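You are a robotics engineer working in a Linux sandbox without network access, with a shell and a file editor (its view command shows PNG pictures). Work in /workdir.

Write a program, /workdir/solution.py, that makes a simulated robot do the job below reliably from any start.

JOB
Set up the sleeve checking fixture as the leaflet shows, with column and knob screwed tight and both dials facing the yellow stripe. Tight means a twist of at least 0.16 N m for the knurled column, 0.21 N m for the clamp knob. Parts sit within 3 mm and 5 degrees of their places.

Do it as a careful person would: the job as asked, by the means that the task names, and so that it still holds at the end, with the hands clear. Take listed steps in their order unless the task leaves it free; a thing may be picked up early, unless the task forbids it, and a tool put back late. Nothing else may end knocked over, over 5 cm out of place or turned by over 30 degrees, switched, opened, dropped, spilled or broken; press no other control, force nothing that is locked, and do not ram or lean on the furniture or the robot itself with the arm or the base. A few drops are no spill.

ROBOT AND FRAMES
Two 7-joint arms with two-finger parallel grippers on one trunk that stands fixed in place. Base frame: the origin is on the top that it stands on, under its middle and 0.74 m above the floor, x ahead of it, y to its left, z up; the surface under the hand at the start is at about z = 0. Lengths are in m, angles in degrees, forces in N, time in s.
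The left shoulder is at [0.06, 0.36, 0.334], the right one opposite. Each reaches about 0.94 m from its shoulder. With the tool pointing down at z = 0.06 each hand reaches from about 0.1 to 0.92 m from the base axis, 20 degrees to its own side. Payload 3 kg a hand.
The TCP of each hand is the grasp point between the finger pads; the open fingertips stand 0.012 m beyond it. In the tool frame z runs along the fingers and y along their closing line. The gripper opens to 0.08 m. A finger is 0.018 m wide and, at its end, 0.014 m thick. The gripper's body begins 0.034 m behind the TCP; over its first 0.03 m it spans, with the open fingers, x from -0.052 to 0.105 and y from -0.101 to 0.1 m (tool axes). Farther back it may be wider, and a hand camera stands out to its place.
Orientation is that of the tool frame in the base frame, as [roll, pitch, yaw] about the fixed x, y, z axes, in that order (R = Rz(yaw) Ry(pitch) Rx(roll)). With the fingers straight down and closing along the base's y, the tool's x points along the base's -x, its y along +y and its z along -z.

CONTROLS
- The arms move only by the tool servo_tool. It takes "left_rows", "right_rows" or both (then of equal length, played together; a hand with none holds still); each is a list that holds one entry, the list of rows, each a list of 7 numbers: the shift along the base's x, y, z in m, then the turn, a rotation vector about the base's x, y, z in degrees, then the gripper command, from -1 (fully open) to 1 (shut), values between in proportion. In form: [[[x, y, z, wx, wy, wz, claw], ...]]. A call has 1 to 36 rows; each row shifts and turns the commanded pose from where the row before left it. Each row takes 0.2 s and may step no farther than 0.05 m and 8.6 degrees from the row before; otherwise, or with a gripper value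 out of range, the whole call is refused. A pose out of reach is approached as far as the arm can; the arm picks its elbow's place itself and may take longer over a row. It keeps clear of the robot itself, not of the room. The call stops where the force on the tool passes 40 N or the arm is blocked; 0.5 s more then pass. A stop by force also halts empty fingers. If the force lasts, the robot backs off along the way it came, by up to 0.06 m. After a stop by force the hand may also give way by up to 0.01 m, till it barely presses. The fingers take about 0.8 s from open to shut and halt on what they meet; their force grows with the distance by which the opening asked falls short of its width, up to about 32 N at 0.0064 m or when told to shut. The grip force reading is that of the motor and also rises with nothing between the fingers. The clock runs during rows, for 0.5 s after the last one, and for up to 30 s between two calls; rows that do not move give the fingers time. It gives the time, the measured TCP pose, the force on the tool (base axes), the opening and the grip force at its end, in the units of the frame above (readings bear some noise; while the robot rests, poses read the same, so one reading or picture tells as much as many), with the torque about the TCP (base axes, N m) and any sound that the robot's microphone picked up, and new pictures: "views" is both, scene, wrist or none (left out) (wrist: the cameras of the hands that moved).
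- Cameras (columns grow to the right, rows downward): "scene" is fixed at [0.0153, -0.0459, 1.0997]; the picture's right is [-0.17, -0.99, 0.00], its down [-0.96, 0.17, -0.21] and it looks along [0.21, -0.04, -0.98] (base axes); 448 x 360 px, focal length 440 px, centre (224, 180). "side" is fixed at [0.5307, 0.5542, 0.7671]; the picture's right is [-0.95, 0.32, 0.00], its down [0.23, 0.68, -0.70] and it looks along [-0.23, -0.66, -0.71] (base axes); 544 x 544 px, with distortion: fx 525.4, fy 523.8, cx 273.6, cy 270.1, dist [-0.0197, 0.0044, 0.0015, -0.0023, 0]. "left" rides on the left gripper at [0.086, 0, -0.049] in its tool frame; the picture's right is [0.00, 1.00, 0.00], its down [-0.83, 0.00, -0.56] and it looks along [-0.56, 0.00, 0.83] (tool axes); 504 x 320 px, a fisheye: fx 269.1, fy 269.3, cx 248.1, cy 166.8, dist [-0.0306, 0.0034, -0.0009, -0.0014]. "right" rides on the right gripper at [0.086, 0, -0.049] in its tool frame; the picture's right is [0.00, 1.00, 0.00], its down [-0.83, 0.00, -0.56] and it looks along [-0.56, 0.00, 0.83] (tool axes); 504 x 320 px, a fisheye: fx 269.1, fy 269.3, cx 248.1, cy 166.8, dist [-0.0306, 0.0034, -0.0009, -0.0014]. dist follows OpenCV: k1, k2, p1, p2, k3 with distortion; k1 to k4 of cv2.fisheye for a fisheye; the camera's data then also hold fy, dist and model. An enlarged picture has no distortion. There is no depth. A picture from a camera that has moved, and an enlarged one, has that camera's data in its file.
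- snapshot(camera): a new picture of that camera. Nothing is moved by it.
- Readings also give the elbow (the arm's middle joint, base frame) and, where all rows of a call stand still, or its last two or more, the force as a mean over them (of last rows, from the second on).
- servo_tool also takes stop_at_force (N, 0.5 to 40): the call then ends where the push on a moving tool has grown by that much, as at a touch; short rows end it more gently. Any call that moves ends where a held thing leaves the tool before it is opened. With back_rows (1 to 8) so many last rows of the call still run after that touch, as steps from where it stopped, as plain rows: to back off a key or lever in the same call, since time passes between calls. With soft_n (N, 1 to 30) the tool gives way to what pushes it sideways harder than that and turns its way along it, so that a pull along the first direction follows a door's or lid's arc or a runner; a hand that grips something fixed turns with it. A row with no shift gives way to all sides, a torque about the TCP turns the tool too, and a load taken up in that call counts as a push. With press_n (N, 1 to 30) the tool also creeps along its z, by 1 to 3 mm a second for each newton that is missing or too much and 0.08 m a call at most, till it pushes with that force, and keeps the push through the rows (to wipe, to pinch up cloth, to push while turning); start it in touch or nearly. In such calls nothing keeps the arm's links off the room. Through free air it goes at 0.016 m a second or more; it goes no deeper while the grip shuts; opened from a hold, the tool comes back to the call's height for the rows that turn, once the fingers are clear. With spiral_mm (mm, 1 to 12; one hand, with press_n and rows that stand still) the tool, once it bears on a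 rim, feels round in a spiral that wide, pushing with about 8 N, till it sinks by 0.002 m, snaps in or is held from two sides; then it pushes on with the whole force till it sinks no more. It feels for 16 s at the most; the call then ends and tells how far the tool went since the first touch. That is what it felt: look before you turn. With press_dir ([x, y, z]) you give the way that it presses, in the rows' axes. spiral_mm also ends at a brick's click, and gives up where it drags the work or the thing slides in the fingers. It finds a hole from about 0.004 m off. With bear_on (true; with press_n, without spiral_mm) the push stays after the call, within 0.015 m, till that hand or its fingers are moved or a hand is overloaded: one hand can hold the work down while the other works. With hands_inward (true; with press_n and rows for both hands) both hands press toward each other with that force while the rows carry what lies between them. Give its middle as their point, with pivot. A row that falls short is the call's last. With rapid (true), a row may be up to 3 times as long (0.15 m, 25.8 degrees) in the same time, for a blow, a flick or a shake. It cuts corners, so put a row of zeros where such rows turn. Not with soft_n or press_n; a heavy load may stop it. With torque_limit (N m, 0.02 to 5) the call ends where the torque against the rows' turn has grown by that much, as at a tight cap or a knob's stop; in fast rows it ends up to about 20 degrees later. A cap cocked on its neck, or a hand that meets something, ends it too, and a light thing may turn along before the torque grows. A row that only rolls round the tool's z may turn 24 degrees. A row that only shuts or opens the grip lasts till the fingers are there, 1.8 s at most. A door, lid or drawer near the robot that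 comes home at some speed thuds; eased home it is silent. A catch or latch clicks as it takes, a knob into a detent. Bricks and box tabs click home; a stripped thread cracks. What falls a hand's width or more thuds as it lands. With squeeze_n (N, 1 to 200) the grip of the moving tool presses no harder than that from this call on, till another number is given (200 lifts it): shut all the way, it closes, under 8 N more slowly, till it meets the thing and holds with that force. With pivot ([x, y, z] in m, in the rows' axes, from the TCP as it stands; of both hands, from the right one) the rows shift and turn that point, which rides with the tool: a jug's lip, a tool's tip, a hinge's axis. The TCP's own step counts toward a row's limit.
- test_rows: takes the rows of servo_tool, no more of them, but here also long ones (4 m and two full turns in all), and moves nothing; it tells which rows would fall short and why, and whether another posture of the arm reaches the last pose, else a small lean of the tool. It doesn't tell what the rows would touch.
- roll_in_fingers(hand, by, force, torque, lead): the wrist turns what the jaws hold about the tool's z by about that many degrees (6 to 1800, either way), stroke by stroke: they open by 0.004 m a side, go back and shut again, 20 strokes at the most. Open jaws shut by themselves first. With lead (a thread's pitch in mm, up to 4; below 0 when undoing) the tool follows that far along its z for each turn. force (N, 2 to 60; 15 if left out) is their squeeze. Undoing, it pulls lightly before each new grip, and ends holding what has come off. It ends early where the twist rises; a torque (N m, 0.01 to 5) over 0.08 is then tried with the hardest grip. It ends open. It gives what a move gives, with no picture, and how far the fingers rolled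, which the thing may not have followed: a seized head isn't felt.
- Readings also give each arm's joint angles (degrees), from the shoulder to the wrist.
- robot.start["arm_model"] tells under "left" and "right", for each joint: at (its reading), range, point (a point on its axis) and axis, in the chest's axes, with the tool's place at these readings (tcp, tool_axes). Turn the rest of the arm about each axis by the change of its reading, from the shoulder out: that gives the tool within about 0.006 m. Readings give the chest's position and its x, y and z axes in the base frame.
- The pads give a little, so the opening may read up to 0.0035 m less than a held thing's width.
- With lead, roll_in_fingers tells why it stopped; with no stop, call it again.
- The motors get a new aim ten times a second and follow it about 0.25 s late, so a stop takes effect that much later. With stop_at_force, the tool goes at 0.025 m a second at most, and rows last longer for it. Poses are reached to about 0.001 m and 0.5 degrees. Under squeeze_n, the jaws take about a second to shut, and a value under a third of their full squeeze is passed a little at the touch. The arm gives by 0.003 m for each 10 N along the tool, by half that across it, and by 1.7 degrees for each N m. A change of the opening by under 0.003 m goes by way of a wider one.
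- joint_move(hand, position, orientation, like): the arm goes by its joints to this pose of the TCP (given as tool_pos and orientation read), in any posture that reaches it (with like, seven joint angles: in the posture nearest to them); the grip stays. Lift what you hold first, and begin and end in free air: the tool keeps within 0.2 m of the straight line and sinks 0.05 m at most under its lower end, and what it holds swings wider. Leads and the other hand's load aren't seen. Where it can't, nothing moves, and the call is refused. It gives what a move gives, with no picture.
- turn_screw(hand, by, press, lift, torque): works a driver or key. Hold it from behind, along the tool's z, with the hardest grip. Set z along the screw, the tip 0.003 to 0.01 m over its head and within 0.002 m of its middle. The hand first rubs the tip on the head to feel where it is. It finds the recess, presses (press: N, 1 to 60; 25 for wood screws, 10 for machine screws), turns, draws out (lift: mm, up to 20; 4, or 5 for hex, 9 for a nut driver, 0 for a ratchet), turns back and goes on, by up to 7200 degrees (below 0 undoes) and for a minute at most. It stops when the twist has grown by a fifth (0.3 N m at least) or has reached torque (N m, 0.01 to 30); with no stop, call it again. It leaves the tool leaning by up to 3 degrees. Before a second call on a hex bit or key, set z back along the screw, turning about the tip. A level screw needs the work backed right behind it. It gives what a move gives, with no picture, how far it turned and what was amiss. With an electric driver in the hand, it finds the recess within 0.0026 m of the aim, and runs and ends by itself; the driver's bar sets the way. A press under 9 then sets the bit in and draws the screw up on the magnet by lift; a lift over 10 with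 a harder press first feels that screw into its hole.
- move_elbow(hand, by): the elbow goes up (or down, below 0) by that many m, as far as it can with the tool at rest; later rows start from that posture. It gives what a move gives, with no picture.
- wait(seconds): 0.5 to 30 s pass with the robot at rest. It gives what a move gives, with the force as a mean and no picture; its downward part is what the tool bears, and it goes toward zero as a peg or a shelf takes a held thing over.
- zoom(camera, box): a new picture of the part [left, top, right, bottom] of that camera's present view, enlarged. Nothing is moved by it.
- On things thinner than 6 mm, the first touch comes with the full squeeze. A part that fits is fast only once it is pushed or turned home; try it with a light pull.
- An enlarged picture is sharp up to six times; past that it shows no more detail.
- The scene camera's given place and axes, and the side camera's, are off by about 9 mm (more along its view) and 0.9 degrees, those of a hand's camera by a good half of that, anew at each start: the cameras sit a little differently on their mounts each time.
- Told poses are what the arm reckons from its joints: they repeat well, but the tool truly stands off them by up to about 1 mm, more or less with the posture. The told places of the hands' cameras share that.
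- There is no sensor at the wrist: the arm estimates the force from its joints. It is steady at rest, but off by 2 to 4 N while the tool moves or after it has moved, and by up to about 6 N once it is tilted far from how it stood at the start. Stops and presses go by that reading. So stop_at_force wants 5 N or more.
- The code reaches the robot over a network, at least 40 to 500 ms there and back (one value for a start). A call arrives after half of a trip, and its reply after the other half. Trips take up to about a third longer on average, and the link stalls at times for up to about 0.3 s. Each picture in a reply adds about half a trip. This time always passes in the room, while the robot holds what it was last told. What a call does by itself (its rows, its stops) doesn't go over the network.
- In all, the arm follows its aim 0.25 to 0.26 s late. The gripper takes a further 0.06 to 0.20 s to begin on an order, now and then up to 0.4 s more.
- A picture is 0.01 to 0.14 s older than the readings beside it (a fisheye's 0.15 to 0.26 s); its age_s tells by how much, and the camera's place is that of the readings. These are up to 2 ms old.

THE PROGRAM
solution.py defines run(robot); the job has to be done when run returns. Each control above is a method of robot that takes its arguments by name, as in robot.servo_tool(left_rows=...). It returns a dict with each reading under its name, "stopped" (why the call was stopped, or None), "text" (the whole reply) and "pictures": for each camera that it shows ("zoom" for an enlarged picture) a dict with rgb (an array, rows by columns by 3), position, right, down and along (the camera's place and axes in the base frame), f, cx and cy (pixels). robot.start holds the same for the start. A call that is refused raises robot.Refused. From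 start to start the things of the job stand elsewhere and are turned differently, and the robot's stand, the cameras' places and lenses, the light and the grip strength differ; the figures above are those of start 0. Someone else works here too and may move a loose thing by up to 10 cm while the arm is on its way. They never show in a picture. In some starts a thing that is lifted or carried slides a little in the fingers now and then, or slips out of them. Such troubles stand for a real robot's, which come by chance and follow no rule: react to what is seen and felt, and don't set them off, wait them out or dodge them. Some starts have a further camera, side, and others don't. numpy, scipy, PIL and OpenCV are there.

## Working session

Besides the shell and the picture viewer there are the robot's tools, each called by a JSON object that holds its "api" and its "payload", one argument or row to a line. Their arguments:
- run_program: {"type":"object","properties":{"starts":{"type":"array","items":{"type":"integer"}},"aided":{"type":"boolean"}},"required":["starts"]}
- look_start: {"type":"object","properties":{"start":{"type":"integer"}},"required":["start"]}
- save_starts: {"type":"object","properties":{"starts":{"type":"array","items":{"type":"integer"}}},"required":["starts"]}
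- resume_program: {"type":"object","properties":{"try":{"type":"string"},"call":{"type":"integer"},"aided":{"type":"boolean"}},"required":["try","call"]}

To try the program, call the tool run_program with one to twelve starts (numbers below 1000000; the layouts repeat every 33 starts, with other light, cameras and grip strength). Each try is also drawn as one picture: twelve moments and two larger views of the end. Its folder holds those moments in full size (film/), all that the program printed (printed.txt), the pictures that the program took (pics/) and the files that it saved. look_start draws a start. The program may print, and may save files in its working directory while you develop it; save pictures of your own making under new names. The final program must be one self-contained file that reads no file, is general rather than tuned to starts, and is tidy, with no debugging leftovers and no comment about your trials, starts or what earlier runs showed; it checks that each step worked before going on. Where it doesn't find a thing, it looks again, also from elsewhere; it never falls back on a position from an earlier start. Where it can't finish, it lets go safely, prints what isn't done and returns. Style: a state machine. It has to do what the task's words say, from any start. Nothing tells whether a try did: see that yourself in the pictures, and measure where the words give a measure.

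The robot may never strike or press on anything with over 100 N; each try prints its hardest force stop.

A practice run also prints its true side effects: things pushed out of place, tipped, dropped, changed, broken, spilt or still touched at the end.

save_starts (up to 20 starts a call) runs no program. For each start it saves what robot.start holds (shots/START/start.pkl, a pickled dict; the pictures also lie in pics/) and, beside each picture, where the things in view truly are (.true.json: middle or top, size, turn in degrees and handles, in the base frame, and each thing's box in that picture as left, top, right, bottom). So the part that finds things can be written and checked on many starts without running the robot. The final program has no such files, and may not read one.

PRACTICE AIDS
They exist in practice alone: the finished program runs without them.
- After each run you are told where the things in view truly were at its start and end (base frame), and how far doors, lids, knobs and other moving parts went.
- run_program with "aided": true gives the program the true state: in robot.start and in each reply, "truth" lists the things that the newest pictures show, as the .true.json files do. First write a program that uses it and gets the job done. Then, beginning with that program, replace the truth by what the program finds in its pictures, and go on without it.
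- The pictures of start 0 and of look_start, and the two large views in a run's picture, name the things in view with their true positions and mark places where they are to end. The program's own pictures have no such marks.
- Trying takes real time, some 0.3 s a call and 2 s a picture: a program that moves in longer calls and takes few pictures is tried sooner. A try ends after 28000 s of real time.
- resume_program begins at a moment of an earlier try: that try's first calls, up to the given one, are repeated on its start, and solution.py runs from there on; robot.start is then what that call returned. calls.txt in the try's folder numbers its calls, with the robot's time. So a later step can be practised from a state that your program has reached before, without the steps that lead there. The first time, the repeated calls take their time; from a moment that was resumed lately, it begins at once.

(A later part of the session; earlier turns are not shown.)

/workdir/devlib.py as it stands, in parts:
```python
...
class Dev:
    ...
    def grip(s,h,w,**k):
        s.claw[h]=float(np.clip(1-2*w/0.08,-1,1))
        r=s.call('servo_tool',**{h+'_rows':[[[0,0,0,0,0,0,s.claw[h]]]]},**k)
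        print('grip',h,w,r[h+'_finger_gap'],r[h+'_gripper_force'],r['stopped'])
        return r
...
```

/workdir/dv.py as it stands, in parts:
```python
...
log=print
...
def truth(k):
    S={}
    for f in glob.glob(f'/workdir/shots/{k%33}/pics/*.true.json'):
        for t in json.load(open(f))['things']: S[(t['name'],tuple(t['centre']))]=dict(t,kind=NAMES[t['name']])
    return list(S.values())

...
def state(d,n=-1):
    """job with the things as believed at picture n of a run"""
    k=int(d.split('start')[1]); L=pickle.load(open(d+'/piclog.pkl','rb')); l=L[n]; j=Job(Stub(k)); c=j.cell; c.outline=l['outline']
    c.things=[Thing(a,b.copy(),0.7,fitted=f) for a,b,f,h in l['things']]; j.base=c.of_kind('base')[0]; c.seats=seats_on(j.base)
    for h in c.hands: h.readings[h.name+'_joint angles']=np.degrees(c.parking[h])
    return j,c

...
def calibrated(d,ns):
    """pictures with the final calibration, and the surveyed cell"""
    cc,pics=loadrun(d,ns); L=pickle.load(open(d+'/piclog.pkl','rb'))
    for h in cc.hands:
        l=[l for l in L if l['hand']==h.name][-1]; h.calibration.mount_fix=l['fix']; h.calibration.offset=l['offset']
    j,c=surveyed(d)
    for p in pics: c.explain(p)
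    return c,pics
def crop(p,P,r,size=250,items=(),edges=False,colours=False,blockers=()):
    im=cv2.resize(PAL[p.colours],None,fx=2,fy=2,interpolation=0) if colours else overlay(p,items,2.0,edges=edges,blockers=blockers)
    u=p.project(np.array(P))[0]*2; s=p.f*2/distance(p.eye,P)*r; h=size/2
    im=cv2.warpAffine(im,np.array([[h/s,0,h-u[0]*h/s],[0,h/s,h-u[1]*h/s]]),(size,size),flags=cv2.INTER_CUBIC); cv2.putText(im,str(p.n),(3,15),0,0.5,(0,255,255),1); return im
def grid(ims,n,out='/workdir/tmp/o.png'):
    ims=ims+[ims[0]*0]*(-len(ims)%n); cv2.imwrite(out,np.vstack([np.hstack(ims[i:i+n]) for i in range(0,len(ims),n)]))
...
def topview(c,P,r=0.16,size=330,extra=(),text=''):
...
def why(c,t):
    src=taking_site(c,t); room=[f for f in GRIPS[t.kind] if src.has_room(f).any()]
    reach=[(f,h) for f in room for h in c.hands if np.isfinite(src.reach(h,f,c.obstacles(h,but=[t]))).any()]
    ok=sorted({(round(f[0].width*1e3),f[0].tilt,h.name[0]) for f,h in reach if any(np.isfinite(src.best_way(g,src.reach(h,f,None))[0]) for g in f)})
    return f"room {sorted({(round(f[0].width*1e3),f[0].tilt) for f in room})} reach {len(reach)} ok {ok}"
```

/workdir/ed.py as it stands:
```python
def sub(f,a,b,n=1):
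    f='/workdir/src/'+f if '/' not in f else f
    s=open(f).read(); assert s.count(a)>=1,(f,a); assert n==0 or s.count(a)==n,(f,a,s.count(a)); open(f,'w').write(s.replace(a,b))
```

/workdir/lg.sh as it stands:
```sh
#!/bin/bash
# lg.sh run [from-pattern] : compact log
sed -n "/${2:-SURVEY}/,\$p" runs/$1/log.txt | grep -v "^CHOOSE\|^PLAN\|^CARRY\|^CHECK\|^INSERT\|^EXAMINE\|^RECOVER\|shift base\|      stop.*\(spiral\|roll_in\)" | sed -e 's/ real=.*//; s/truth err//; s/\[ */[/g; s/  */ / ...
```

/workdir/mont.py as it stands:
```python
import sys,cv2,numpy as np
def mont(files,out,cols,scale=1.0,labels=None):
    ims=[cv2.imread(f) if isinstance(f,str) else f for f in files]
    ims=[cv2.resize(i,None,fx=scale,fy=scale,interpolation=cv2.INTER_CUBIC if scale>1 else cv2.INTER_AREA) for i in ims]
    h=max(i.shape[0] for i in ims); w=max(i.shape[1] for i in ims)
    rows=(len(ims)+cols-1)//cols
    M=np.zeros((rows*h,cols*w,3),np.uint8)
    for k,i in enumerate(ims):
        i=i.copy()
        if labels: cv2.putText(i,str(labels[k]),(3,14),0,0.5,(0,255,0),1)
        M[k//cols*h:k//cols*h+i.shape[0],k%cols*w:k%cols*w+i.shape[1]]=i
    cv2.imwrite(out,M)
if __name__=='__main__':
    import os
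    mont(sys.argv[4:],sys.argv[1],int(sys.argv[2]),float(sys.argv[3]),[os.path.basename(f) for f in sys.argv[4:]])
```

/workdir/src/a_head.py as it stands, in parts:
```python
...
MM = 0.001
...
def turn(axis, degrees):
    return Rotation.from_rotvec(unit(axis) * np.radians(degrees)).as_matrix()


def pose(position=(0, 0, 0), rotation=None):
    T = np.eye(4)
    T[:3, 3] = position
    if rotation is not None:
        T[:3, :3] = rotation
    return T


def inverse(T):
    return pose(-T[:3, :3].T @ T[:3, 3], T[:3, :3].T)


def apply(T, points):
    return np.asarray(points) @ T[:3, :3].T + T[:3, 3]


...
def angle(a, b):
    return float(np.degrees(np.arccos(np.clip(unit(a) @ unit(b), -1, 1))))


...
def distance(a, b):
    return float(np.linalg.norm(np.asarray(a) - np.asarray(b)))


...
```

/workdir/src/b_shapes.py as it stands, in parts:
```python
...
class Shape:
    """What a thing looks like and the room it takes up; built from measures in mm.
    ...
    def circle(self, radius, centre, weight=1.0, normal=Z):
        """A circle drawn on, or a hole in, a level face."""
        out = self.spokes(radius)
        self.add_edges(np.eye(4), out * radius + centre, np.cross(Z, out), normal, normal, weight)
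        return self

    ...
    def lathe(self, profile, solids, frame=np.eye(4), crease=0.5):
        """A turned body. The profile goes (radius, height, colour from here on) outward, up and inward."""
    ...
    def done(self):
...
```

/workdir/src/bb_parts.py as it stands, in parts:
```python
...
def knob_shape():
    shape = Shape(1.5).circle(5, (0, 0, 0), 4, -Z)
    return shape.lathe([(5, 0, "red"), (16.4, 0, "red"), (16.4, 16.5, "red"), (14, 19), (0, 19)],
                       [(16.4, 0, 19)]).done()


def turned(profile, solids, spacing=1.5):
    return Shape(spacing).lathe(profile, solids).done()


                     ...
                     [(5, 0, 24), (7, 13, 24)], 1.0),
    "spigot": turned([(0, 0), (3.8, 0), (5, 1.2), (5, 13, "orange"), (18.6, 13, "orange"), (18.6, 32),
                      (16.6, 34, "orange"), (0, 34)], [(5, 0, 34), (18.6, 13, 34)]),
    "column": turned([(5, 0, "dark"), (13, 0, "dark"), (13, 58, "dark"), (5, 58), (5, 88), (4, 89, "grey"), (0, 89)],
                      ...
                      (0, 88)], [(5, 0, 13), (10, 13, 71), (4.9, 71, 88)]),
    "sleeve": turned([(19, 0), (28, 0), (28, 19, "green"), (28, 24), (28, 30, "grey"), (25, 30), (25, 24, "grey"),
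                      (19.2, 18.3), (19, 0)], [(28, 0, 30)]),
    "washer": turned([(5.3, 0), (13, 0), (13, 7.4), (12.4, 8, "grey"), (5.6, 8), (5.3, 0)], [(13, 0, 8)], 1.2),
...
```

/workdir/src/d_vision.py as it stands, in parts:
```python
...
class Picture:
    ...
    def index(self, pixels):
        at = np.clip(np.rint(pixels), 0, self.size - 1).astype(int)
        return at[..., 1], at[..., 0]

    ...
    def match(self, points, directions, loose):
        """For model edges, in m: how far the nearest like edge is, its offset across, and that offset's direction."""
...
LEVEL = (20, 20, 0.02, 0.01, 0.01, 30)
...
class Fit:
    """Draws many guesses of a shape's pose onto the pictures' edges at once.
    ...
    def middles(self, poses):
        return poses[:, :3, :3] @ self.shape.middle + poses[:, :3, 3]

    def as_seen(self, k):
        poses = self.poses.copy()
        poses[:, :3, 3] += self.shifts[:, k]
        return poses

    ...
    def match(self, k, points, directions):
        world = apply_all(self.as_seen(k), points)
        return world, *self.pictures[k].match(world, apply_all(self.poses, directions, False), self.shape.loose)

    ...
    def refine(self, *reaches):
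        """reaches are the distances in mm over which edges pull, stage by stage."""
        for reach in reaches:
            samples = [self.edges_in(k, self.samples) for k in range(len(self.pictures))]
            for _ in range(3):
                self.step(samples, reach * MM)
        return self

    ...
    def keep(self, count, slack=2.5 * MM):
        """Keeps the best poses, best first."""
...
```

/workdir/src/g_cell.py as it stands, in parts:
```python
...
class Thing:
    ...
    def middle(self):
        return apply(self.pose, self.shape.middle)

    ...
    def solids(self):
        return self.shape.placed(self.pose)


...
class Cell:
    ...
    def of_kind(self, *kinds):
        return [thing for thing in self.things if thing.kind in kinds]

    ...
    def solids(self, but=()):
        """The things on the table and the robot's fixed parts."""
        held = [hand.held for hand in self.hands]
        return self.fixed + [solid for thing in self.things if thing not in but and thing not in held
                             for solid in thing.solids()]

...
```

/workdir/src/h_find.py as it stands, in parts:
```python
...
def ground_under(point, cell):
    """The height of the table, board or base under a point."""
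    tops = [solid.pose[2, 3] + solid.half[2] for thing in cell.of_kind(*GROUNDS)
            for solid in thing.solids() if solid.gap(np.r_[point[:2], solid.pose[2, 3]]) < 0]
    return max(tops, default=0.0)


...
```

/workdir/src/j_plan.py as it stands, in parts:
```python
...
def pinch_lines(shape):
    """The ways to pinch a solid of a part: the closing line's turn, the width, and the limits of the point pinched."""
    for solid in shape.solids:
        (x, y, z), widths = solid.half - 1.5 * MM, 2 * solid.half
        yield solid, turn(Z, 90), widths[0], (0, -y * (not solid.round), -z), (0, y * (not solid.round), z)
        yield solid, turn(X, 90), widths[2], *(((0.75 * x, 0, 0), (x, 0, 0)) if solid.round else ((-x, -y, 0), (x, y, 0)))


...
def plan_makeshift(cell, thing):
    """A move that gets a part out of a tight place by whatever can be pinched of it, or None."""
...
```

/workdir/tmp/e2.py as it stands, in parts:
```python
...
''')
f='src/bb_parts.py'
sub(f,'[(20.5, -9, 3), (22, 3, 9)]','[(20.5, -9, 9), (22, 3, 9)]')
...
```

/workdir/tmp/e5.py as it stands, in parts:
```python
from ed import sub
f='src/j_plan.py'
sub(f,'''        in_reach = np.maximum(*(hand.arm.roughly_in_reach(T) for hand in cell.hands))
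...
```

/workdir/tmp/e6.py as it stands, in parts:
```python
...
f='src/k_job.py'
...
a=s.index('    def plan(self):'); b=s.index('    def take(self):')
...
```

```bash
cd /workdir && export PYTHONPATH=.:$PYTHONPATH OMP_NUM_THREADS=1 OPENBLAS_NUM_THREADS=1; cat > tmp/b1.py <<'EOF'
from dv import *
d='runs/035_start98'
c,pics=calibrated(d,[142,143,144,145,149,150]); 
ims=[cv2.resize(p.rgb[...,::-1],(400,400)) for p in pics]
j,cc=state(d,144); t=cc.of_kind('knob')[0]
print(t.pose.round(4)); print(why(cc,t))
ims.append(topview(cc,t.middle,size=400))
ims.append(cv2.resize(cv2.imread('shots/32/pics/000_scene.png'),(400,400)))
grid(ims,4)
EOF
python3 tmp/b1.py; grep -n "^14[0-3][0-9]" runs/035_start98/trace.txt | head -14 | cut -c1-330
```

```text
[[ 0.9734  0.2257  0.0393  0.1721]
 [-0.2263  0.974   0.0097 -0.3592]
 [-0.0361 -0.0183  0.9992  0.0017]
 [ 0.      0.      0.      1.    ]]
room [(33, -30), (33, -20), (33, 36), (33, 42), (33, 48)] reach 0 ok []
539:1401.0 right servo_tool {'sum': [0.0, 0.0, 0.0, 0.0, 0.0, 0.0], 'n': 1, 'claw': 0.03} -> [0.2133, -0.3452, 0.1535] [170.4, -49.9, -148.1] F [1.5, -1.3, 0.5] [0.09, -0.01, -0.37] gap 0.0389 q [11.7, -12.6, 0.6, 166.3, -5.6, 76.7, -11.4] 
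540:1405.7 right servo_tool {'stop_at_force': 14, 'sum': [0.6, 0.3, -99.6, 0.2, 0.1, -0.1], 'n': 4, 'claw': 0.03} -> [0.2143, -0.3447, 0.0532] [169.7, -49.7, -147.6] F [-0.9, -2.2, 0.4] [0.08, -0.2, -0.08] gap 0.0389 q [11.0, 11.0, 0.3, 164.0, -7.3, 55.4, -9.4] 
541:1407.0 right wait {'seconds': 0.5} -> [0.2142, -0.3447, 0.0533] [169.7, -49.7, -147.6] F [-0.6, -2.2, 0.5] [0.1, -0.21, -0.08] gap 0.0389 q [11.0, 11.0, 0.3, 164.0, -7.3, 55.4, -9.4] 
542:1408.5 right servo_tool {'sum': [-6.7, -3.0, -5.4, -0.3, 0.0, -0.1], 'n': 1, 'claw': 0.03} -> [0.2074, -0.3478, 0.0489] [170.3, -50.0, -148.6] F [-0.1, -2.2, 0.4] [0.09, -0.05, -0.25] gap 0.0389 q [10.9, 11.8, -0.1, 164.8, -7.6, 54.1, -8.6] 
543:1410.7 right servo_tool {'stop_at_force': 10, 'sum': [-26.2, -9.0, -23.9, 0.2, -0.0, 0.5], 'n': 2, 'claw': 0.03} -> [0.1823, -0.3559, 0.0259] [170.3, -50.0, -148.1] F [-0.3, -1.7, 0.2] [0.1, -0.25, -0.16] gap 0.0389 q [10.8, 16.4, -0.9, 167.5, -9.8, 46.8, -7.5] 
544:1412.0 right servo_tool {'squeeze_n': 200, 'sum': [0.0, 0.0, 0.0, 0.0, 0.0, 0.0], 'n': 1, 'claw': 1.0} -> [0.1822, -0.3559, 0.0257] [170.3, -50.0, -148.1] F [-0.1, -2.1, -0.3] [0.01, -0.12, -0.16] gap 0.0 q [10.8, 16.5, -0.9, 167.5, -9.8, 46.7, -7.5] 
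545:1413.4 right servo_tool {'sum': [0.0, 0.0, 0.0, 0.0, 0.0, 0.0], 'n': 1, 'claw': 0.03} -> [0.1822, -0.3559, 0.0257] [170.3, -50.0, -148.1] F [0.3, -2.0, 0.1] [0.01, -0.13, -0.12] gap 0.0389 q [10.8, 16.5, -0.9, 167.5, -9.8, 46.7, -7.5] 
546:1414.7 right servo_tool {'sum': [31.8, 10.5, 27.9, 0.2, -0.0, -0.0], 'n': 3, 'claw': 0.03} -> [0.2145, -0.3456, 0.054] [169.8, -49.5, -147.6] F [-0.4, -2.0, 0.1] [-0.12, -0.18, -0.2] gap 0.0389 q [10.8, 10.8, 0.3, 164.1, -7.5, 55.3, -9.4] 
547:1416.4 right servo_tool {'sum': [0.0, 0.0, 99.2, 0.0, 0.0, 0.0], 'n': 5, 'claw': 0.03} -> [0.214, -0.346, 0.1525] [169.8, -49.5, -147.6] F [0.7, -2.0, -0.7] [-0.01, 0.2, -0.39] gap 0.0389 q [11.0, -12.7, 0.9, 166.5, -5.6, 76.3, -12.0] 
548:1419.5 right joint_move {'position': [0.359, -0.499, 0.45], 'orientation': [180.0, 0.0, 155.0]} -> [0.3588, -0.4998, 0.4504] [-180.0, 0.0, 154.8] F [1.4, 0.6, 1.3] [0.13, -0.04, 0.15] gap 0.0389 q [-24.8, -41.8, -0.1, 139.2, -0.1, 82.7, 0.3] 
549:1421.9 left joint_move {'position': [0.544, 0.173, 0.429], 'orientation': [177.0, -4.0, 118.0]} -> [0.5445, 0.1726, 0.4289] [177.0, -4.1, 118.3] F [-0.7, -0.5, 0.2] [0.09, -0.07, 0.34] gap 0.0619 q [22.3, -6.9, 0.5, 112.0, -5.0, 76.3, -37.7] 
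550:1425.0 left joint_move {'position': [0.31, -0.28, 0.296], 'orientation': [-180.0, -10.0, 30.0]} -> [0.3103, -0.279, 0.2961] [179.7, -10.2, 30.2] F [-0.9, 0.2, 1.0] [-0.01, -0.06, 0.19] gap 0.0619 q [70.9, 27.3, 0.3, 85.6, -10.9, 69.2, -74.6] 
551:1426.3 left wait {'seconds': 0.5} -> [0.3103, -0.279, 0.2961] [179.7, -10.2, 30.2] F [-1.1, 0.1, 1.0] [0.0, -0.06, 0.21] gap 0.0619 q [70.9, 27.3, 0.3, 85.6, -10.9, 69.2, -74.6] 
552:1429.8 left joint_move {'position': [0.276, -0.239, 0.3], 'orientation': [177.0, -6.0, 48.0]} -> [0.276, -0.24, 0.3007] [177.5, -5.9, 48.5] F [0.3, -0.7, 0.8] [-0.06, 0.03, 0.27] gap 0.0619 q [71.9, 17.4, -0.1, 99.8, -7.0, 63.7, -56.7] 
```

View /workdir/tmp/o.png

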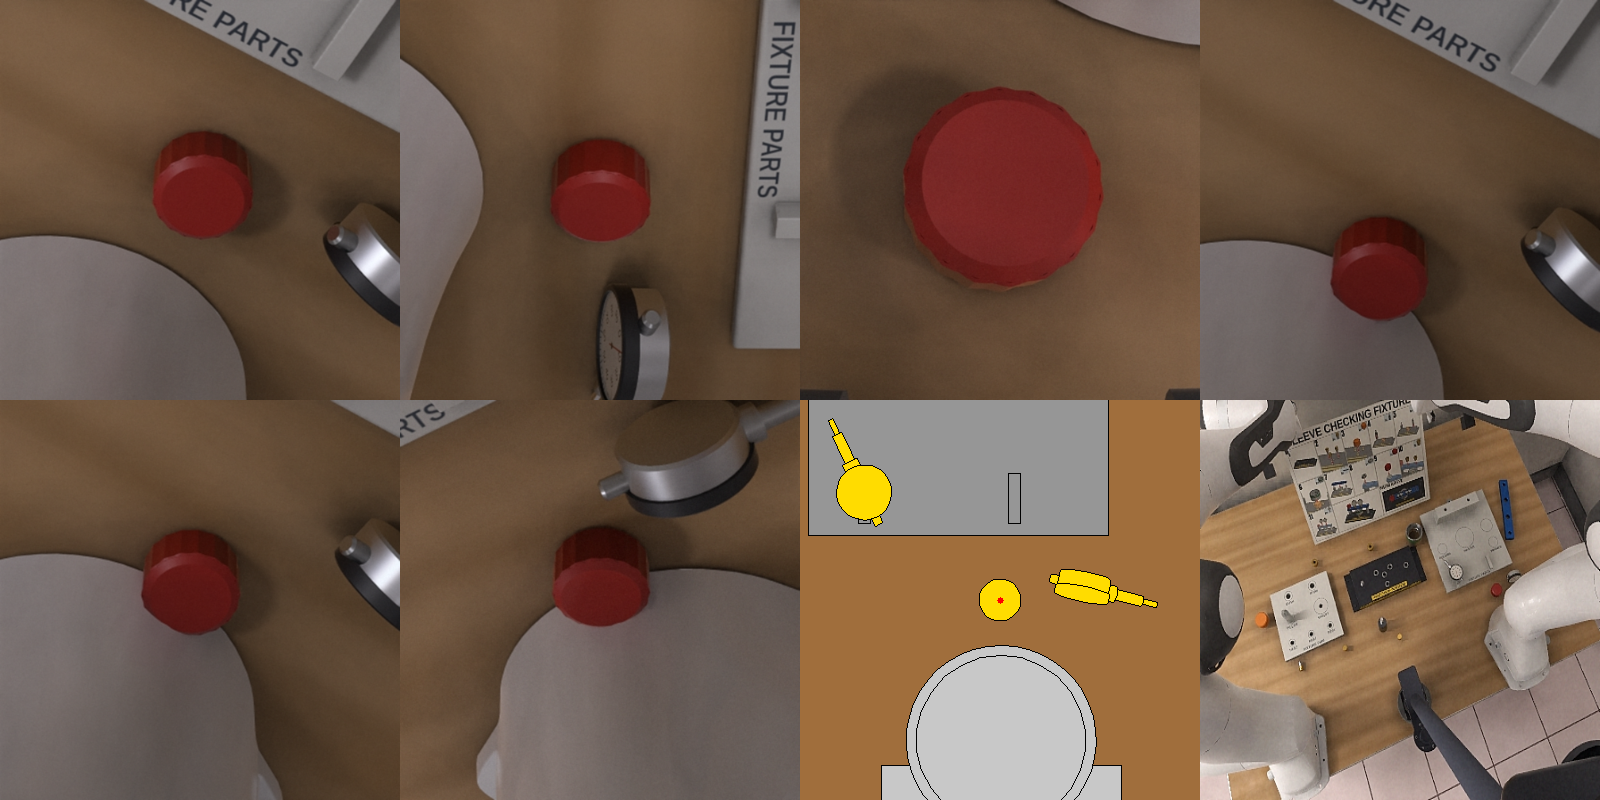

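```bash
cd /workdir && export PYTHONPATH=.:$PYTHONPATH OMP_NUM_THREADS=1 OPENBLAS_NUM_THREADS=1; ./lg.sh 035_start98 SURVEY 190 | grep "examine knob" | head -3; cat > tmp/b1.py <<'EOF'
import dv
from dv import *
d='runs/035_start98'
c,pics=calibrated(d,[142,143]); 
j,cc=state(d,144); t=cc.of_kind('knob')[0]
bl=cc.solids(but=[t])
flat = Fit(t.shape, [pose(t.pose[:3,3]*[1,1,0])], pics, bl, LEVEL, samples=200).refine(2, 1, 0.5).keep(1)
loose = Fit(t.shape, [t.pose], pics, bl, samples=200).refine(1, 0.5).keep(1)
print(flat.score,loose.score,flat.poses[0][:3,3],flat.shifts*1e3,loose.shifts*1e3)
ims=[crop(p,t.middle,0.03,400,[(t.shape,f.as_seen(k)[0])]) for f in (flat,loose) for k,p in enumerate(pics)]
grid(ims,4)
EOF
python3 tmp/b1.py
```

```text
 examine knob 0.6 [0.173 -0.36 0.013] -> [0.1724 -0.3588 0.0116] tilt 2 [49, 50] [49, 50] False | [-0.6 0.2 1.6] tilt 0 yaw 38.0
 examine knob 0.61 [0.172 -0.359 0.012] -> [0.1724 -0.3591 0.0112] tilt 2 [142, 143] [142, 143] False | [-0.6 -0.1 1.2] tilt 0 yaw 38.0
 examine knob 0.02 [0.172 -0.359 0.011] -> [0.176 -0.3546 0.0225] tilt 137 [145, 146] [145, 146] False | [36. 14.4 12.5] tilt 0 yaw 111.0
[0.5468466] [0.61543044] [ 1.72064115e-01 -3.60021131e-01  1.58155213e-07] [[[-0.07702896  0.37502006  0.03374031]
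  [ 0.05601054 -0.3915824   0.36164242]]] [[[ 0.17987277  0.06513832 -0.02752294]
  [-0.19608108 -0.07235581  0.00933333]]]
```

View /workdir/tmp/o.png

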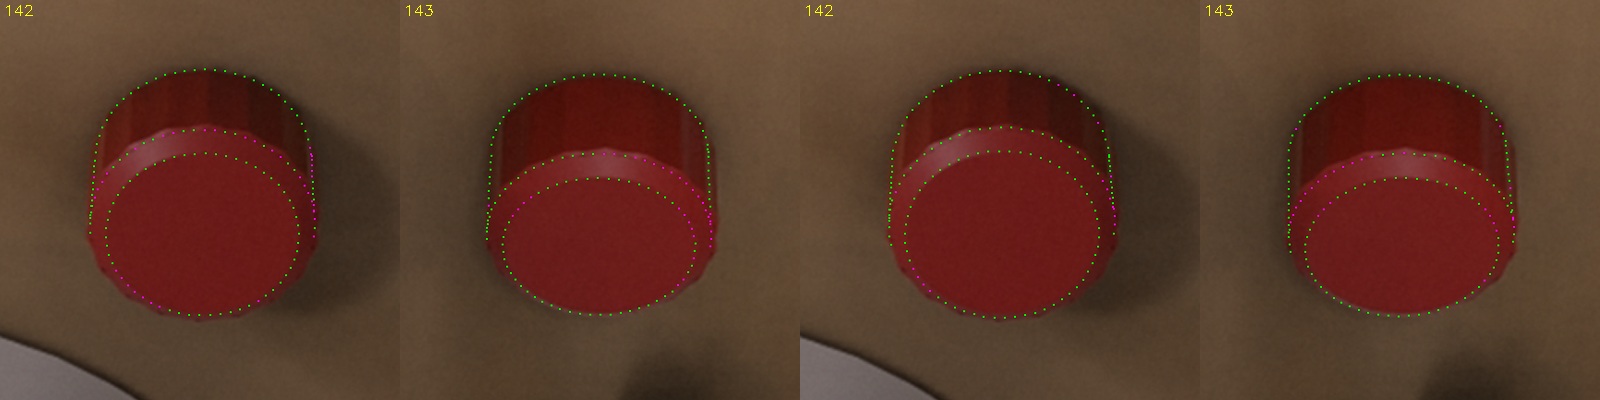

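```bash
cd /workdir && export PYTHONPATH=.:$PYTHONPATH OMP_NUM_THREADS=1 OPENBLAS_NUM_THREADS=1; cat > tmp/b2.py <<'EOF'
from dv import *
import re
sets=[]
for d in sorted(glob.glob('runs/03[45]_*')):
    for line in open(d+'/log.txt'):
        m=re.match(r'\s+examine knob (0\.[5-9]\d*) .*tilt [0-3] \[.*\] \[(\d+), (\d+)\]',line)
        if m:
            ns=[int(m[2]),int(m[3])]; c,pics=calibrated(d,ns); j,cc=state(d,ns[1]+1); t=cc.of_kind('knob')
            if t: sets.append((pics,t[0],cc.solids(but=t),ground_under(t[0].middle,cc)))
            break
print(len(sets))
def shape(r,c,r2,h): return Shape(1.5).circle(5,(0,0,0),4,-Z).lathe([(5,0,'red'),(r,0,'red'),(r,c,'red'),(r2,h),(0,h)],[(r,0,h)]).done()
def ev(*p):
    S=shape(*p); a=[];dz=[]
    for pics,t,bl,g in sets:
        T=pose(np.r_[t.middle[:2],g])
        f=Fit(S,[T],pics,bl,LEVEL,samples=200).refine(2,1,.5).keep(1); l=Fit(S,f.poses,pics,bl,samples=200).refine(1,.5).keep(1)
        a.append((f.score[0],l.score[0],(l.middles(l.poses)-f.middles(f.poses))[0,2]*1e3))
    print(p,np.mean(a,0).round(3)); return np.mean(a,0)[0]
p=[16.4,16.5,14,19]; best=ev(*p)
for rnd in range(2):
  for k,st in ((0,.2),(1,.4),(2,.3),(3,.4)):
    for sg in (1,-1):
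        while True:
            q=list(p); q[k]=round(q[k]+sg*st,2); s=ev(*q)
            if s>best+0.002: best,p=s,q
            else: break
print(p,best)
EOF
python3 tmp/b2.py | tail -40
```

```text
21
(16.4, 16.5, 14, 19) [0.536 0.581 1.462]
(16.6, 16.5, 14, 19) [0.593 0.649 1.312]
(16.8, 16.5, 14, 19) [0.643 0.696 1.063]
(17.0, 16.5, 14, 19) [0.667 0.705 0.65 ]
(17.2, 16.5, 14, 19) [0.615 0.661 0.293]
(16.8, 16.5, 14, 19) [0.643 0.696 1.063]
(17.0, 16.9, 14, 19) [0.643 0.682 0.574]
(17.0, 16.1, 14, 19) [0.676 0.712 0.712]
(17.0, 15.7, 14, 19) [0.692 0.717 0.794]
(17.0, 15.3, 14, 19) [0.695 0.71  0.877]
(17.0, 14.9, 14, 19) [0.686 0.693 0.913]
(17.0, 15.3, 14.3, 19) [0.712 0.721 0.691]
(17.0, 15.3, 14.6, 19) [0.702 0.698 0.534]
(17.0, 15.3, 14.0, 19) [0.695 0.71  0.877]
(17.0, 15.3, 14.3, 19.4) [0.682 0.685 0.397]
(17.0, 15.3, 14.3, 18.6) [0.738 0.746 0.913]
(17.0, 15.3, 14.3, 18.2) [0.753 0.756 1.085]
(17.0, 15.3, 14.3, 17.8) [0.75  0.759 1.324]
(17.2, 15.3, 14.3, 18.2) [0.729 0.73  0.731]
(16.8, 15.3, 14.3, 18.2) [0.701 0.719 1.411]
(17.0, 15.7, 14.3, 18.2) [0.737 0.742 1.022]
(17.0, 14.9, 14.3, 18.2) [0.749 0.759 1.134]
(17.0, 15.3, 14.6, 18.2) [0.681 0.699 1.058]
(17.0, 15.3, 14.0, 18.2) [0.761 0.776 1.384]
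(17.0, 15.3, 13.7, 18.2) [0.681 0.727 1.823]
(17.0, 15.3, 14.0, 18.6) [0.735 0.747 1.087]
(17.0, 15.3, 14.0, 17.8) [0.768 0.798 1.715]
(17.0, 15.3, 14.0, 17.4) [0.745 0.791 2.025]
[17.0, 15.3, 14.0, 17.8] 0.7677509341758795
```

```bash
cd /workdir && export PYTHONPATH=.:$PYTHONPATH OMP_NUM_THREADS=1 OPENBLAS_NUM_THREADS=1; python3 - <<'EOF'
s=open('tmp/b2.py').read()
s=s[:s.index('p=[16.4')].replace("def shape(r,c,r2,h)","def shape(r,c,r2,h,b)").replace("[(5,0,'red'),(r,0,'red'),","[(5,b,'red'),(r,b,'red'),").replace("(0,0,0),4","(0,0,b),4")
s+='''
for p in [(17,15,14,18,0),(17,16,14,19,1),(17,17,14,20,2),(17,16.5,14,19.5,1.5),(17,16.5,14,19.5,1),(17,17,14,20,1),(17,17,14,20,0),(17,16,14,19,0),(17,16,14,19,2),(16.85,16.5,14,19.5,1.5),(16.85,17,14,20,2),(16.85,17,13.8,20,2)]: ev(*p)
'''
exec(s)
EOF
```

```text
21
(17, 15, 14, 18, 0) [0.767 0.784 1.576]
(17, 16, 14, 19, 1) [0.782 0.784 0.703]
(17, 17, 14, 20, 2) [ 0.778  0.783 -0.179]
(17, 16.5, 14, 19.5, 1.5) [0.782 0.783 0.26 ]
(17, 16.5, 14, 19.5, 1) [0.74  0.754 0.283]
(17, 17, 14, 20, 1) [ 0.675  0.715 -0.051]
(17, 17, 14, 20, 0) [ 0.595  0.636 -0.062]
(17, 16, 14, 19, 0) [0.68  0.713 0.729]
(17, 16, 14, 19, 2) [0.75  0.768 0.764]
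(16.85, 16.5, 14, 19.5, 1.5) [0.772 0.779 0.603]
(16.85, 17, 14, 20, 2) [0.777 0.779 0.163]
(16.85, 17, 13.8, 20, 2) [0.747 0.763 0.46 ]
```

```bash
cd /workdir && export PYTHONPATH=.:$PYTHONPATH OMP_NUM_THREADS=1 OPENBLAS_NUM_THREADS=1; python3 - <<'EOF'
import re,glob,numpy as np,collections
D=collections.defaultdict(list)
for f in glob.glob('runs/03[45]_*/log.txt'):
    for line in open(f):
        m=re.match(r'\s+examine (\w+) ([\d.]+) .*truth err \[(.*?)\] tilt (\d+)',line)
        if m:
            e=np.array(m[3].split(),float)
            if np.abs(e).max()<6: D[m[1]].append([float(m[2]),*e])
for k,v in D.items():
    v=np.array(v); print(k,len(v),'score',np.percentile(v[:,0],[5,50,95]).round(2),'mean err',v[:,1:].mean(0).round(2),'sd',v[:,1:].std(0).round(2))
EOF
cat > tmp/b3.py <<'EOF'
from dv import *
import re
ims=[]
for d in sorted(glob.glob('runs/03[45]_*'))[:8]:
    ns=[int(m[1]) for line in open(d+'/log.txt') for m in [re.match(r'\s+seated knob .*\[(\d+)\] \|',line)] if m][-1:]
    c,pics=calibrated(d,ns); P=apply([s for s in c.seats if s.kind=='knob'][0].pose,[0,0,0.005])
    ims+=[crop(p,P,0.028,330) for p in pics]
grid(ims,4)
EOF
python3 tmp/b3.py
```

```text
bridge 47 score [0.7  0.81 0.89] mean err [-0.39 -0.29 -0.47] sd [0.73 0.57 0.67]
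column 56 score [0.58 0.7  0.74] mean err [-0.25 -0.17 -0.56] sd [0.66 0.56 0.58]
washer 50 score [0.63 0.71 0.75] mean err [-0.12 -0.15  0.38] sd [0.52 0.74 0.61]
spigot 56 score [0.72 0.84 0.87] mean err [ 0.31 -0.02  1.36] sd [0.56 0.49 0.6 ]
bush 102 score [0.63 0.77 0.8 ] mean err [-0.13 -0.26  0.11] sd [0.63 0.62 0.44]
sleeve 50 score [0.58 0.64 0.67] mean err [-0.29 -0.02 -0.17] sd [0.72 0.61 0.49]
button 184 score [0.71 0.8  0.83] mean err [-0.   -0.13  0.44] sd [0.55 0.65 0.49]
dial 120 score [0.54 0.62 0.7 ] mean err [-0.44 -0.45 -0.51] sd [0.91 0.98 0.62]
knob 65 score [0.55 0.6  0.66] mean err [-0.05 -0.24  1.35] sd [0.74 0.9  0.88]
pillar 47 score [0.63 0.69 0.73] mean err [-0.05 -0.02  0.21] sd [0.59 0.51 0.47]
```

View /workdir/tmp/o.png

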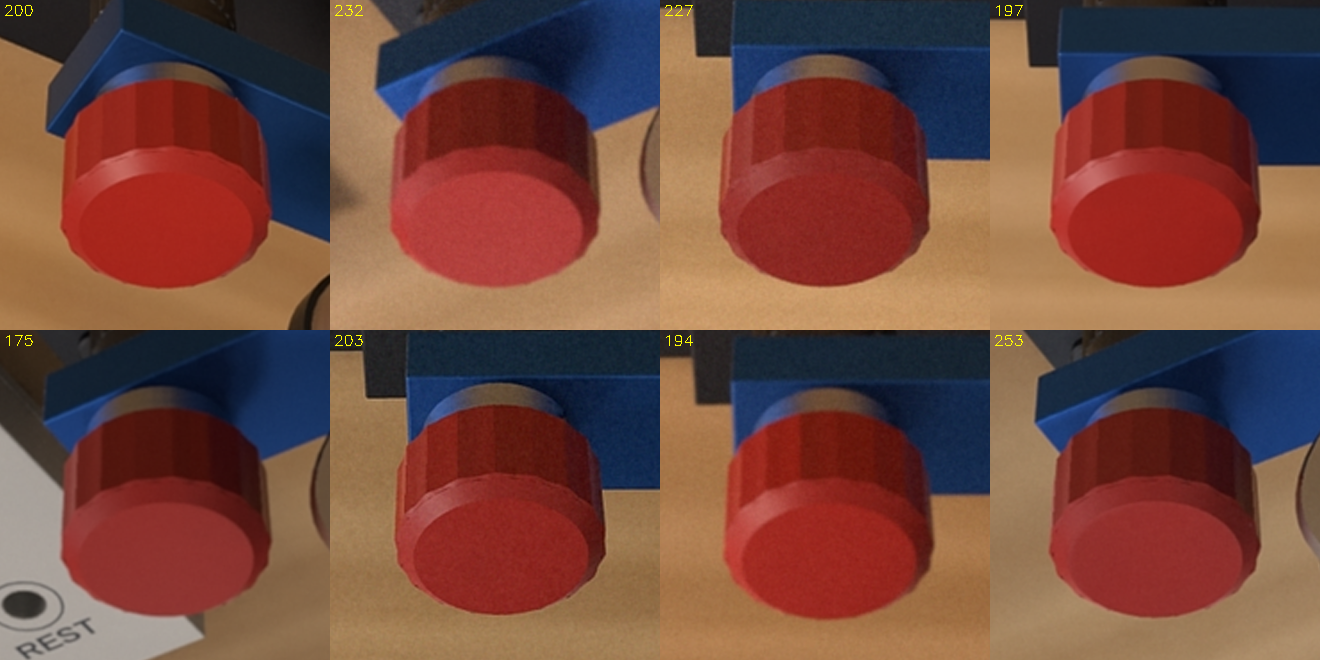

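```bash
cd /workdir && export PYTHONPATH=.:$PYTHONPATH OMP_NUM_THREADS=1 OPENBLAS_NUM_THREADS=1; cat > tmp/b2.py <<'EOF'
from dv import *
import re
def collect(kind,tilts='[0-3]',most=1):
    sets=[]
    for d in sorted(glob.glob('runs/03[45]_*')):
        n=0
        for line in open(d+'/log.txt'):
            m=re.match(r'\s+examine '+kind+r' (0\.[5-9]\d*) .*tilt '+tilts+r' \[.*\] \[(\d+), (\d+)\]',line)
            if m and n<most:
                ns=[int(m[2]),int(m[3])]; c,pics=calibrated(d,ns); j,cc=state(d,ns[1]+1); t=cc.of_kind(kind)
                if t:
                    t=min(t,key=lambda t:distance(t.middle,pics[1].target)); n+=1
                    sets.append((pics,t,cc.solids(but=[t]),ground_under(t.middle,cc)))
    return sets
def ev(sets,S,name):
    a=[]
    for pics,t,bl,g in sets:
        l=Fit(S,[t.pose],pics,bl,samples=200).refine(2,1,.5).keep(1)
        a.append((l.score[0],(l.poses[0][2,3]-t.pose[2,3])*1e3,(l.poses[0][2,3]-g)*1e3))
    print(name,np.mean(a,0).round(3),np.median(a,0).round(1)); return np.mean(a,0)[0]
def descend(sets,make,p,steps):
    best=ev(sets,make(*p),p)
    for rnd in range(2):
      for k,st in enumerate(steps):
        for sg in (1,-1) if st else ():
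            moved=False
            while True:
                q=list(p); q[k]=round(q[k]+sg*st,2); s=ev(sets,make(*q),q)
                if s>best+0.003: best,p,moved=s,q,True
                else: break
            if moved: break
    print('BEST',p,best)
EOF
python3 - <<'EOF' | tail -32
exec(open('tmp/b2.py').read())
print(sorted({(t['centre'][2],t['tilt']) for k in range(33) for t in truth(k) if t['kind']=='spigot'}))
print(sorted({(t['centre'][2],t['tilt']) for k in range(33) for t in truth(k) if t['kind']=='knob'}))
print({t['kind']:t.get('size') for t in truth(0)})
sets=collect('knob')
for b in (9,12,14,15,16):
  for step in (0,1):
    ev(sets,Shape(1.5).circle(5,(0,0,0),4,-Z).lathe([(5,0,'red'),(b,0,'red'),*[(b,2,'red')]*step,(17,2,'red'),(17,17,'red'),(14,20),(0,20)],[(17,0,20)]).done(),(b,step))
sets=collect('spigot')
mk=lambda r,lo,c,r2,h: turned([(0,0),(3.8,0),(5,1.2),(5,lo,'orange'),(r,lo,'orange'),(r,c),(r2,h,'orange'),(0,h)],[(5,0,h),(r,lo,h)])
descend(sets,mk,[18.6,13,32,16.6,34],[.15,.5,.5,.3,0])
EOF
```

```text
[(0.017, 0), (0.019, 90)]
[(0.01, 0), (0.013, 15), (0.014, 18), (0.015, 22), (0.018, 0)]
{'button': [0.014, 0.014, 0.024], 'spigot': [0.037, 0.037, 0.034], 'pillar': [0.02, 0.02, 0.088], 'sleeve': [0.056, 0.056, 0.03], 'bridge': [0.184, 0.028, 0.012], 'washer': [0.026, 0.026, 0.008], 'bush': [0.02, 0.02, 0.02], 'dial': [0.044, 0.018, 0.092], 'column': [0.026, 0.026, 0.089], 'knob': [0.033, 0.033, 0.019], 'leaflet': [0.42, 0.193, 0.265], 'parts board': [0.24, 0.244, 0.048]}
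(9, 0) [ 0.78  -1.138 -0.12 ] [ 0.8 -0.8 -0. ]
(9, 1) [ 0.679 -0.968  0.05 ] [ 0.7 -0.6  0.1]
(12, 0) [ 0.779 -1.138 -0.12 ] [ 0.8 -0.8 -0. ]
(12, 1) [ 0.649 -1.086 -0.068] [ 0.7 -0.7  0. ]
(14, 0) [ 0.784 -1.138 -0.12 ] [ 0.8 -0.8 -0. ]
(14, 1) [ 0.646 -1.076 -0.057] [ 0.7 -0.7 -0. ]
(15, 0) [ 0.78  -1.138 -0.12 ] [ 0.8 -0.8 -0. ]
(15, 1) [ 0.647 -1.073 -0.055] [ 0.7 -0.8 -0. ]
(16, 0) [ 0.779 -1.14  -0.121] [ 0.8 -0.8  0. ]
(16, 1) [ 0.616 -1.118 -0.1  ] [ 0.6 -0.8  0. ]
[18.6, 13, 32, 16.6, 34] [0.829 1.356 1.479] [0.8 1.5 1.5]
[18.75, 13, 32, 16.6, 34] [0.829 0.883 1.006] [0.8 1.  1. ]
[18.45, 13, 32, 16.6, 34] [0.79  1.828 1.951] [0.8 1.9 1.9]
[18.6, 13.5, 32, 16.6, 34] [0.803 1.367 1.49 ] [0.8 1.4 1.5]
[18.6, 12.5, 32, 16.6, 34] [0.828 1.291 1.415] [0.8 1.4 1.4]
[18.6, 13, 32.5, 16.6, 34] [0.808 1.223 1.346] [0.8 1.3 1.3]
[18.6, 13, 31.5, 16.6, 34] [0.822 1.467 1.59 ] [0.8 1.5 1.6]
[18.6, 13, 32, 16.9, 34] [0.808 0.879 1.002] [0.8 1.  1. ]
[18.6, 13, 32, 16.3, 34] [0.766 1.714 1.838] [0.8 1.8 1.8]
[18.75, 13, 32, 16.6, 34] [0.829 0.883 1.006] [0.8 1.  1. ]
[18.45, 13, 32, 16.6, 34] [0.79  1.828 1.951] [0.8 1.9 1.9]
[18.6, 13.5, 32, 16.6, 34] [0.803 1.367 1.49 ] [0.8 1.4 1.5]
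[18.6, 12.5, 32, 16.6, 34] [0.828 1.291 1.415] [0.8 1.4 1.4]
[18.6, 13, 32.5, 16.6, 34] [0.808 1.223 1.346] [0.8 1.3 1.3]
[18.6, 13, 31.5, 16.6, 34] [0.822 1.467 1.59 ] [0.8 1.5 1.6]
[18.6, 13, 32, 16.9, 34] [0.808 0.879 1.002] [0.8 1.  1. ]
[18.6, 13, 32, 16.3, 34] [0.766 1.714 1.838] [0.8 1.8 1.8]
BEST [18.6, 13, 32, 16.6, 34] 0.8291163230505354
```

```bash
cd /workdir && export PYTHONPATH=.:$PYTHONPATH OMP_NUM_THREADS=1 OPENBLAS_NUM_THREADS=1; python3 - <<'EOF' | tail -32
exec(open('tmp/b2.py').read())
sets=collect('spigot')
mk=lambda r,lo,c,r2,h: turned([(0,0),(3.8,0),(5,1.2),(5,lo,'orange'),(r,lo,'orange'),(r,c),(r2,h,'orange'),(0,h)],[(5,0,h),(r,lo,h)])
for p in [(18.9,13,32,16.9,34),(18.8,13,32,16.8,34),(18.85,13,31.5,16.85,34),(18.9,12.5,32,16.9,34),(19,13,32,17,34)]: ev(sets,mk(*p),p)
sets=collect('sleeve')
mk=lambda r,g0,g1,ri,c0,c1,rb: turned([(rb,0),(r,0),(r,g0,'green'),(r,g1),(r,30,'grey'),(ri,30),(ri,c0,'grey'),(rb+.2,c1),(rb,0)],[(r,0,30)])
import io,contextlib
f=io.StringIO()
with contextlib.redirect_stdout(f): descend(sets,mk,[28,19,24,25,24,18.3,19],[.2,.5,.5,.3,.7,.7,.3])
l=f.getvalue().splitlines(); print(l[0],l[-1])
EOF
```

```text
(18.9, 13, 32, 16.9, 34) [ 0.824 -0.086  0.037] [ 0.8 -0.   0.1]
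(18.8, 13, 32, 16.8, 34) [0.84  0.394 0.517] [0.9 0.4 0.5]
(18.85, 13, 31.5, 16.85, 34) [0.824 0.235 0.358] [0.8 0.3 0.4]
(18.9, 12.5, 32, 16.9, 34) [ 0.822 -0.173 -0.05 ] [ 0.8 -0.1 -0. ]
(19, 13, 32, 17, 34) [ 0.793 -0.543 -0.42 ] [ 0.8 -0.4 -0.3]
[28, 19, 24, 25, 24, 18.3, 19] [ 0.644 -0.164 -0.164] [ 0.6 -0.2 -0.2] BEST [28, 18.5, 24, 25, 24.7, 17.6, 19] 0.6723664398857438
```

```bash
cd /workdir && export PYTHONPATH=.:$PYTHONPATH OMP_NUM_THREADS=1 OPENBLAS_NUM_THREADS=1; cat > tmp/e1.py <<'EOF'
from ed import sub
sub('src/bb_parts.py','''    return shape.lathe([(5, 0, "red"), (16.4, 0, "red"), (16.4, 16.5, "red"), (14, 19), (0, 19)],
                       [(16.4, 0, 19)]).done()''','''    return shape.lathe([(5, 0, "red"), (15, 0, "red"), (17, 1.3, "red"), (17, 16.3, "red"), (14, 19.3), (0, 19.3)],
                       [(16.5, 0, 19)]).done()''')
sub('src/bb_parts.py','''(18.6, 13, "orange"), (18.6, 32),
                      (16.6, 34, "orange")''','''(18.8, 13, "orange"), (18.8, 32),
                      (16.8, 34, "orange")''')
sub('src/bb_parts.py','''(28, 19, "green"), (28, 24), (28, 30, "grey"), (25, 30), (25, 24, "grey"),
                      (19.2, 18.3)''','''(28, 18.5, "green"), (28, 24), (28, 30, "grey"), (25, 30), (25, 24.6, "grey"),
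                      (19.2, 17.7)''')
sub('src/j_plan.py','''        (x, y, z), widths = solid.half - 1.5 * MM, 2 * solid.half
        yield solid, turn(Z, 90), widths[0], (0, -y * (not solid.round), -z), (0, y * (not solid.round), z)
        yield solid, turn(X, 90), widths[2], *(((0.75 * x, 0, 0), (x, 0, 0)) if solid.round else ((-x, -y, 0), (x, y, 0)))
''','''        (x, y, z), widths = solid.half - np.clip(0.4 * solid.half, 1.5 * MM, 4 * MM), 2 * solid.half
        yield solid, turn(Z, 90), widths[0], (0, -y * (not solid.round), -z), (0, y * (not solid.round), z)
        low, high = ((0.75 * x, 0, 0), (x, 0, 0)) if solid.round else ((-x, -y, 0), (x, y, 0))
        yield solid, turn(X, 90), widths[2], low, high
''')
EOF
python3 tmp/e1.py; cat > tmp/b4.py <<'EOF'
from dv import *
d='runs/035_start98'
def overlap(t,taking,grip):
    """height range of the contact line covered by the pad"""
    zs=np.linspace(0,0.016,33); p=apply(inverse(taking),apply(t.pose,np.outer(zs,Z)))
    on=(np.abs(p[:,0])<0.009)&(p[:,2]<0.012)&(p[:,2]>-0.006)
    depth=np.minimum(0.009-np.abs(p[:,0]),0.012-p[:,2])
    return on.sum()*0.5, round(depth.max()*1e3,1)
for nodial in (0,1):
  for seed in range(3):
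    j,c=state(d,144); t=c.of_kind('knob')[0]; t.pose=pose([0.1725,-0.3595,0]); c.hands[0].random=np.random.default_rng(seed)
    if nodial: c.things=[x for x in c.things if not (x.kind=='dial' and x.middle[0]<0.2)]
    t0=time.time(); m=plan_makeshift(c,t)
    if seed==0: print(why(c,t))
    print(nodial,m and (m.hand.name,round(m.cost,1),round(m.grip.cost,1),'tilt',round(angle(m.taking[:3,2],-Z)),m.taking[:3,3].round(4),'open',round((m.opening-m.grip.width)*500,1),overlap(t,m.taking,m.grip)),round(time.time()-t0))
EOF
python3 tmp/b4.py
```

```text
room [(33, -30), (33, -20), (33, 42), (33, 48)] reach 0 ok []
0 None 5
0 None 5
0 None 6
room [(33, -30), (33, -20), (33, 42), (33, 48)] reach 0 ok []
1 None 5
1 None 4
1 None 4
```

```bash
cd /workdir && export PYTHONPATH=.:$PYTHONPATH OMP_NUM_THREADS=1 OPENBLAS_NUM_THREADS=1; cat t2.py dryall.sh; grep -l "tilt 0.0 " runs/03[2-5]_*/log.txt | while read f; do echo $f $(grep -B1 "tilt 0.0 " $f | grep TAKE | cut -d' ' -f2); done
```

```text
from dv import *
def dry(d,verbose=False):
    j,c=surveyed(d); st=State.CHOOSE; n=0; out=[]; T0=time.process_time()
    while st is not State.FACE_DIALS and n<120:
        n+=1
        if st is State.CHOOSE: st=j.choose()
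        elif st is State.EXAMINE: st=State.PLAN
        elif st is State.PLAN:
            t=time.process_time()
            try: st=j.plan()
            except Setback as e:
                out.append(f'FAIL({j.thing.kind}@{j.thing.middle.round(3).tolist()} for {j.seat.kind} {time.process_time()-t:.0f}s)')
                if j.thing.kind==j.seat.kind: j.thing.pose=j.seat.pose; j.thing.fitted=True; j.seat.filled_by=j.thing
                else: c.forget(j.thing)
                st=State.CHOOSE
            dt=time.process_time()-t
        elif st is State.TAKE:
            m=j.move; T=m.leaving@inverse(m.grip.tool)
            out.append(f"{j.thing.kind[:3]}{'' if j.to_seat else '>TABLE'}{'/%d'%m.grip.tilt if m.grip.tilt else ''}{':c%.0f'%m.cost if m.cost>18 else ''}{':%.0fs'%dt if dt>5 else ''}")
            if verbose: print(f"{j.thing.kind:7s}{m.hand.name:6s} tilt{m.grip.tilt:4d} cost {m.cost:4.1f} slack {(m.opening-m.grip.width)*500:.1f} seat {j.to_seat} hold {(inverse(m.grip.tool)[:3,3]*1e3).round(1)} drop {(T[2,3]-j.seat.pose[2,3])*1e3:.1f} {dt:.1f}s")
            j.thing.pose=T
            if j.to_seat: j.thing.pose[:3,3]=j.seat.pose[:3,3]; j.thing.fitted=True; j.seat.filled_by=j.thing
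            st=State.CHOOSE
        elif st is State.SEARCH: out.append('missing-'+j.seat.kind); t=Thing(j.seat.kind,j.seat.pose,0.7,fitted=True); c.things.append(t); j.seat.filled_by=t; st=State.CHOOSE
        else: out.append(str(st)); break
    for x in c.of_kind('dial'):
        o=plan_turning(c,x,j.base.pose[:3,:3]); out.append('turn:'+('%d'%o[2] if o else 'FAIL')); x.pose=pose(x.pose[:3,3],j.base.pose[:3,:3])
    print(d.split('start')[1],' '.join(out),f'[{time.process_time()-T0:.0f}s]',flush=True)
def latest(k): return sorted(os.path.dirname(f) for f in glob.glob(f'runs/*_start{k}/things.pkl'))[-1]
if __name__=='__main__':
    for k in sys.argv[1:]: dry(latest(int(k)))
#!/bin/bash
# dry run of the planner on layouts
cd /workdir; export OMP_NUM_THREADS=1 OPENBLAS_NUM_THREADS=1
printf "%s\n" "$@" | xargs -P2 -I{} timeout 500 python3 t2.py {} 2>&1 | sort -n
runs/034_start14/log.txt dial dial
runs/034_start17/log.txt button dial
runs/034_start28/log.txt button bush bush
runs/034_start41/log.txt washer
runs/034_start43/log.txt dial
runs/034_start9/log.txt dial
runs/035_start77/log.txt button button button button button button dial dial
runs/035_start79/log.txt dial
runs/035_start81/log.txt dial
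runs/035_start84/log.txt bridge dial
runs/035_start86/log.txt button dial
runs/035_start89/log.txt dial dial
runs/035_start90/log.txt dial
runs/035_start92/log.txt bridge dial
runs/035_start96/log.txt button
runs/035_start97/log.txt button button washer dial
runs/035_start98/log.txt knob dial
```

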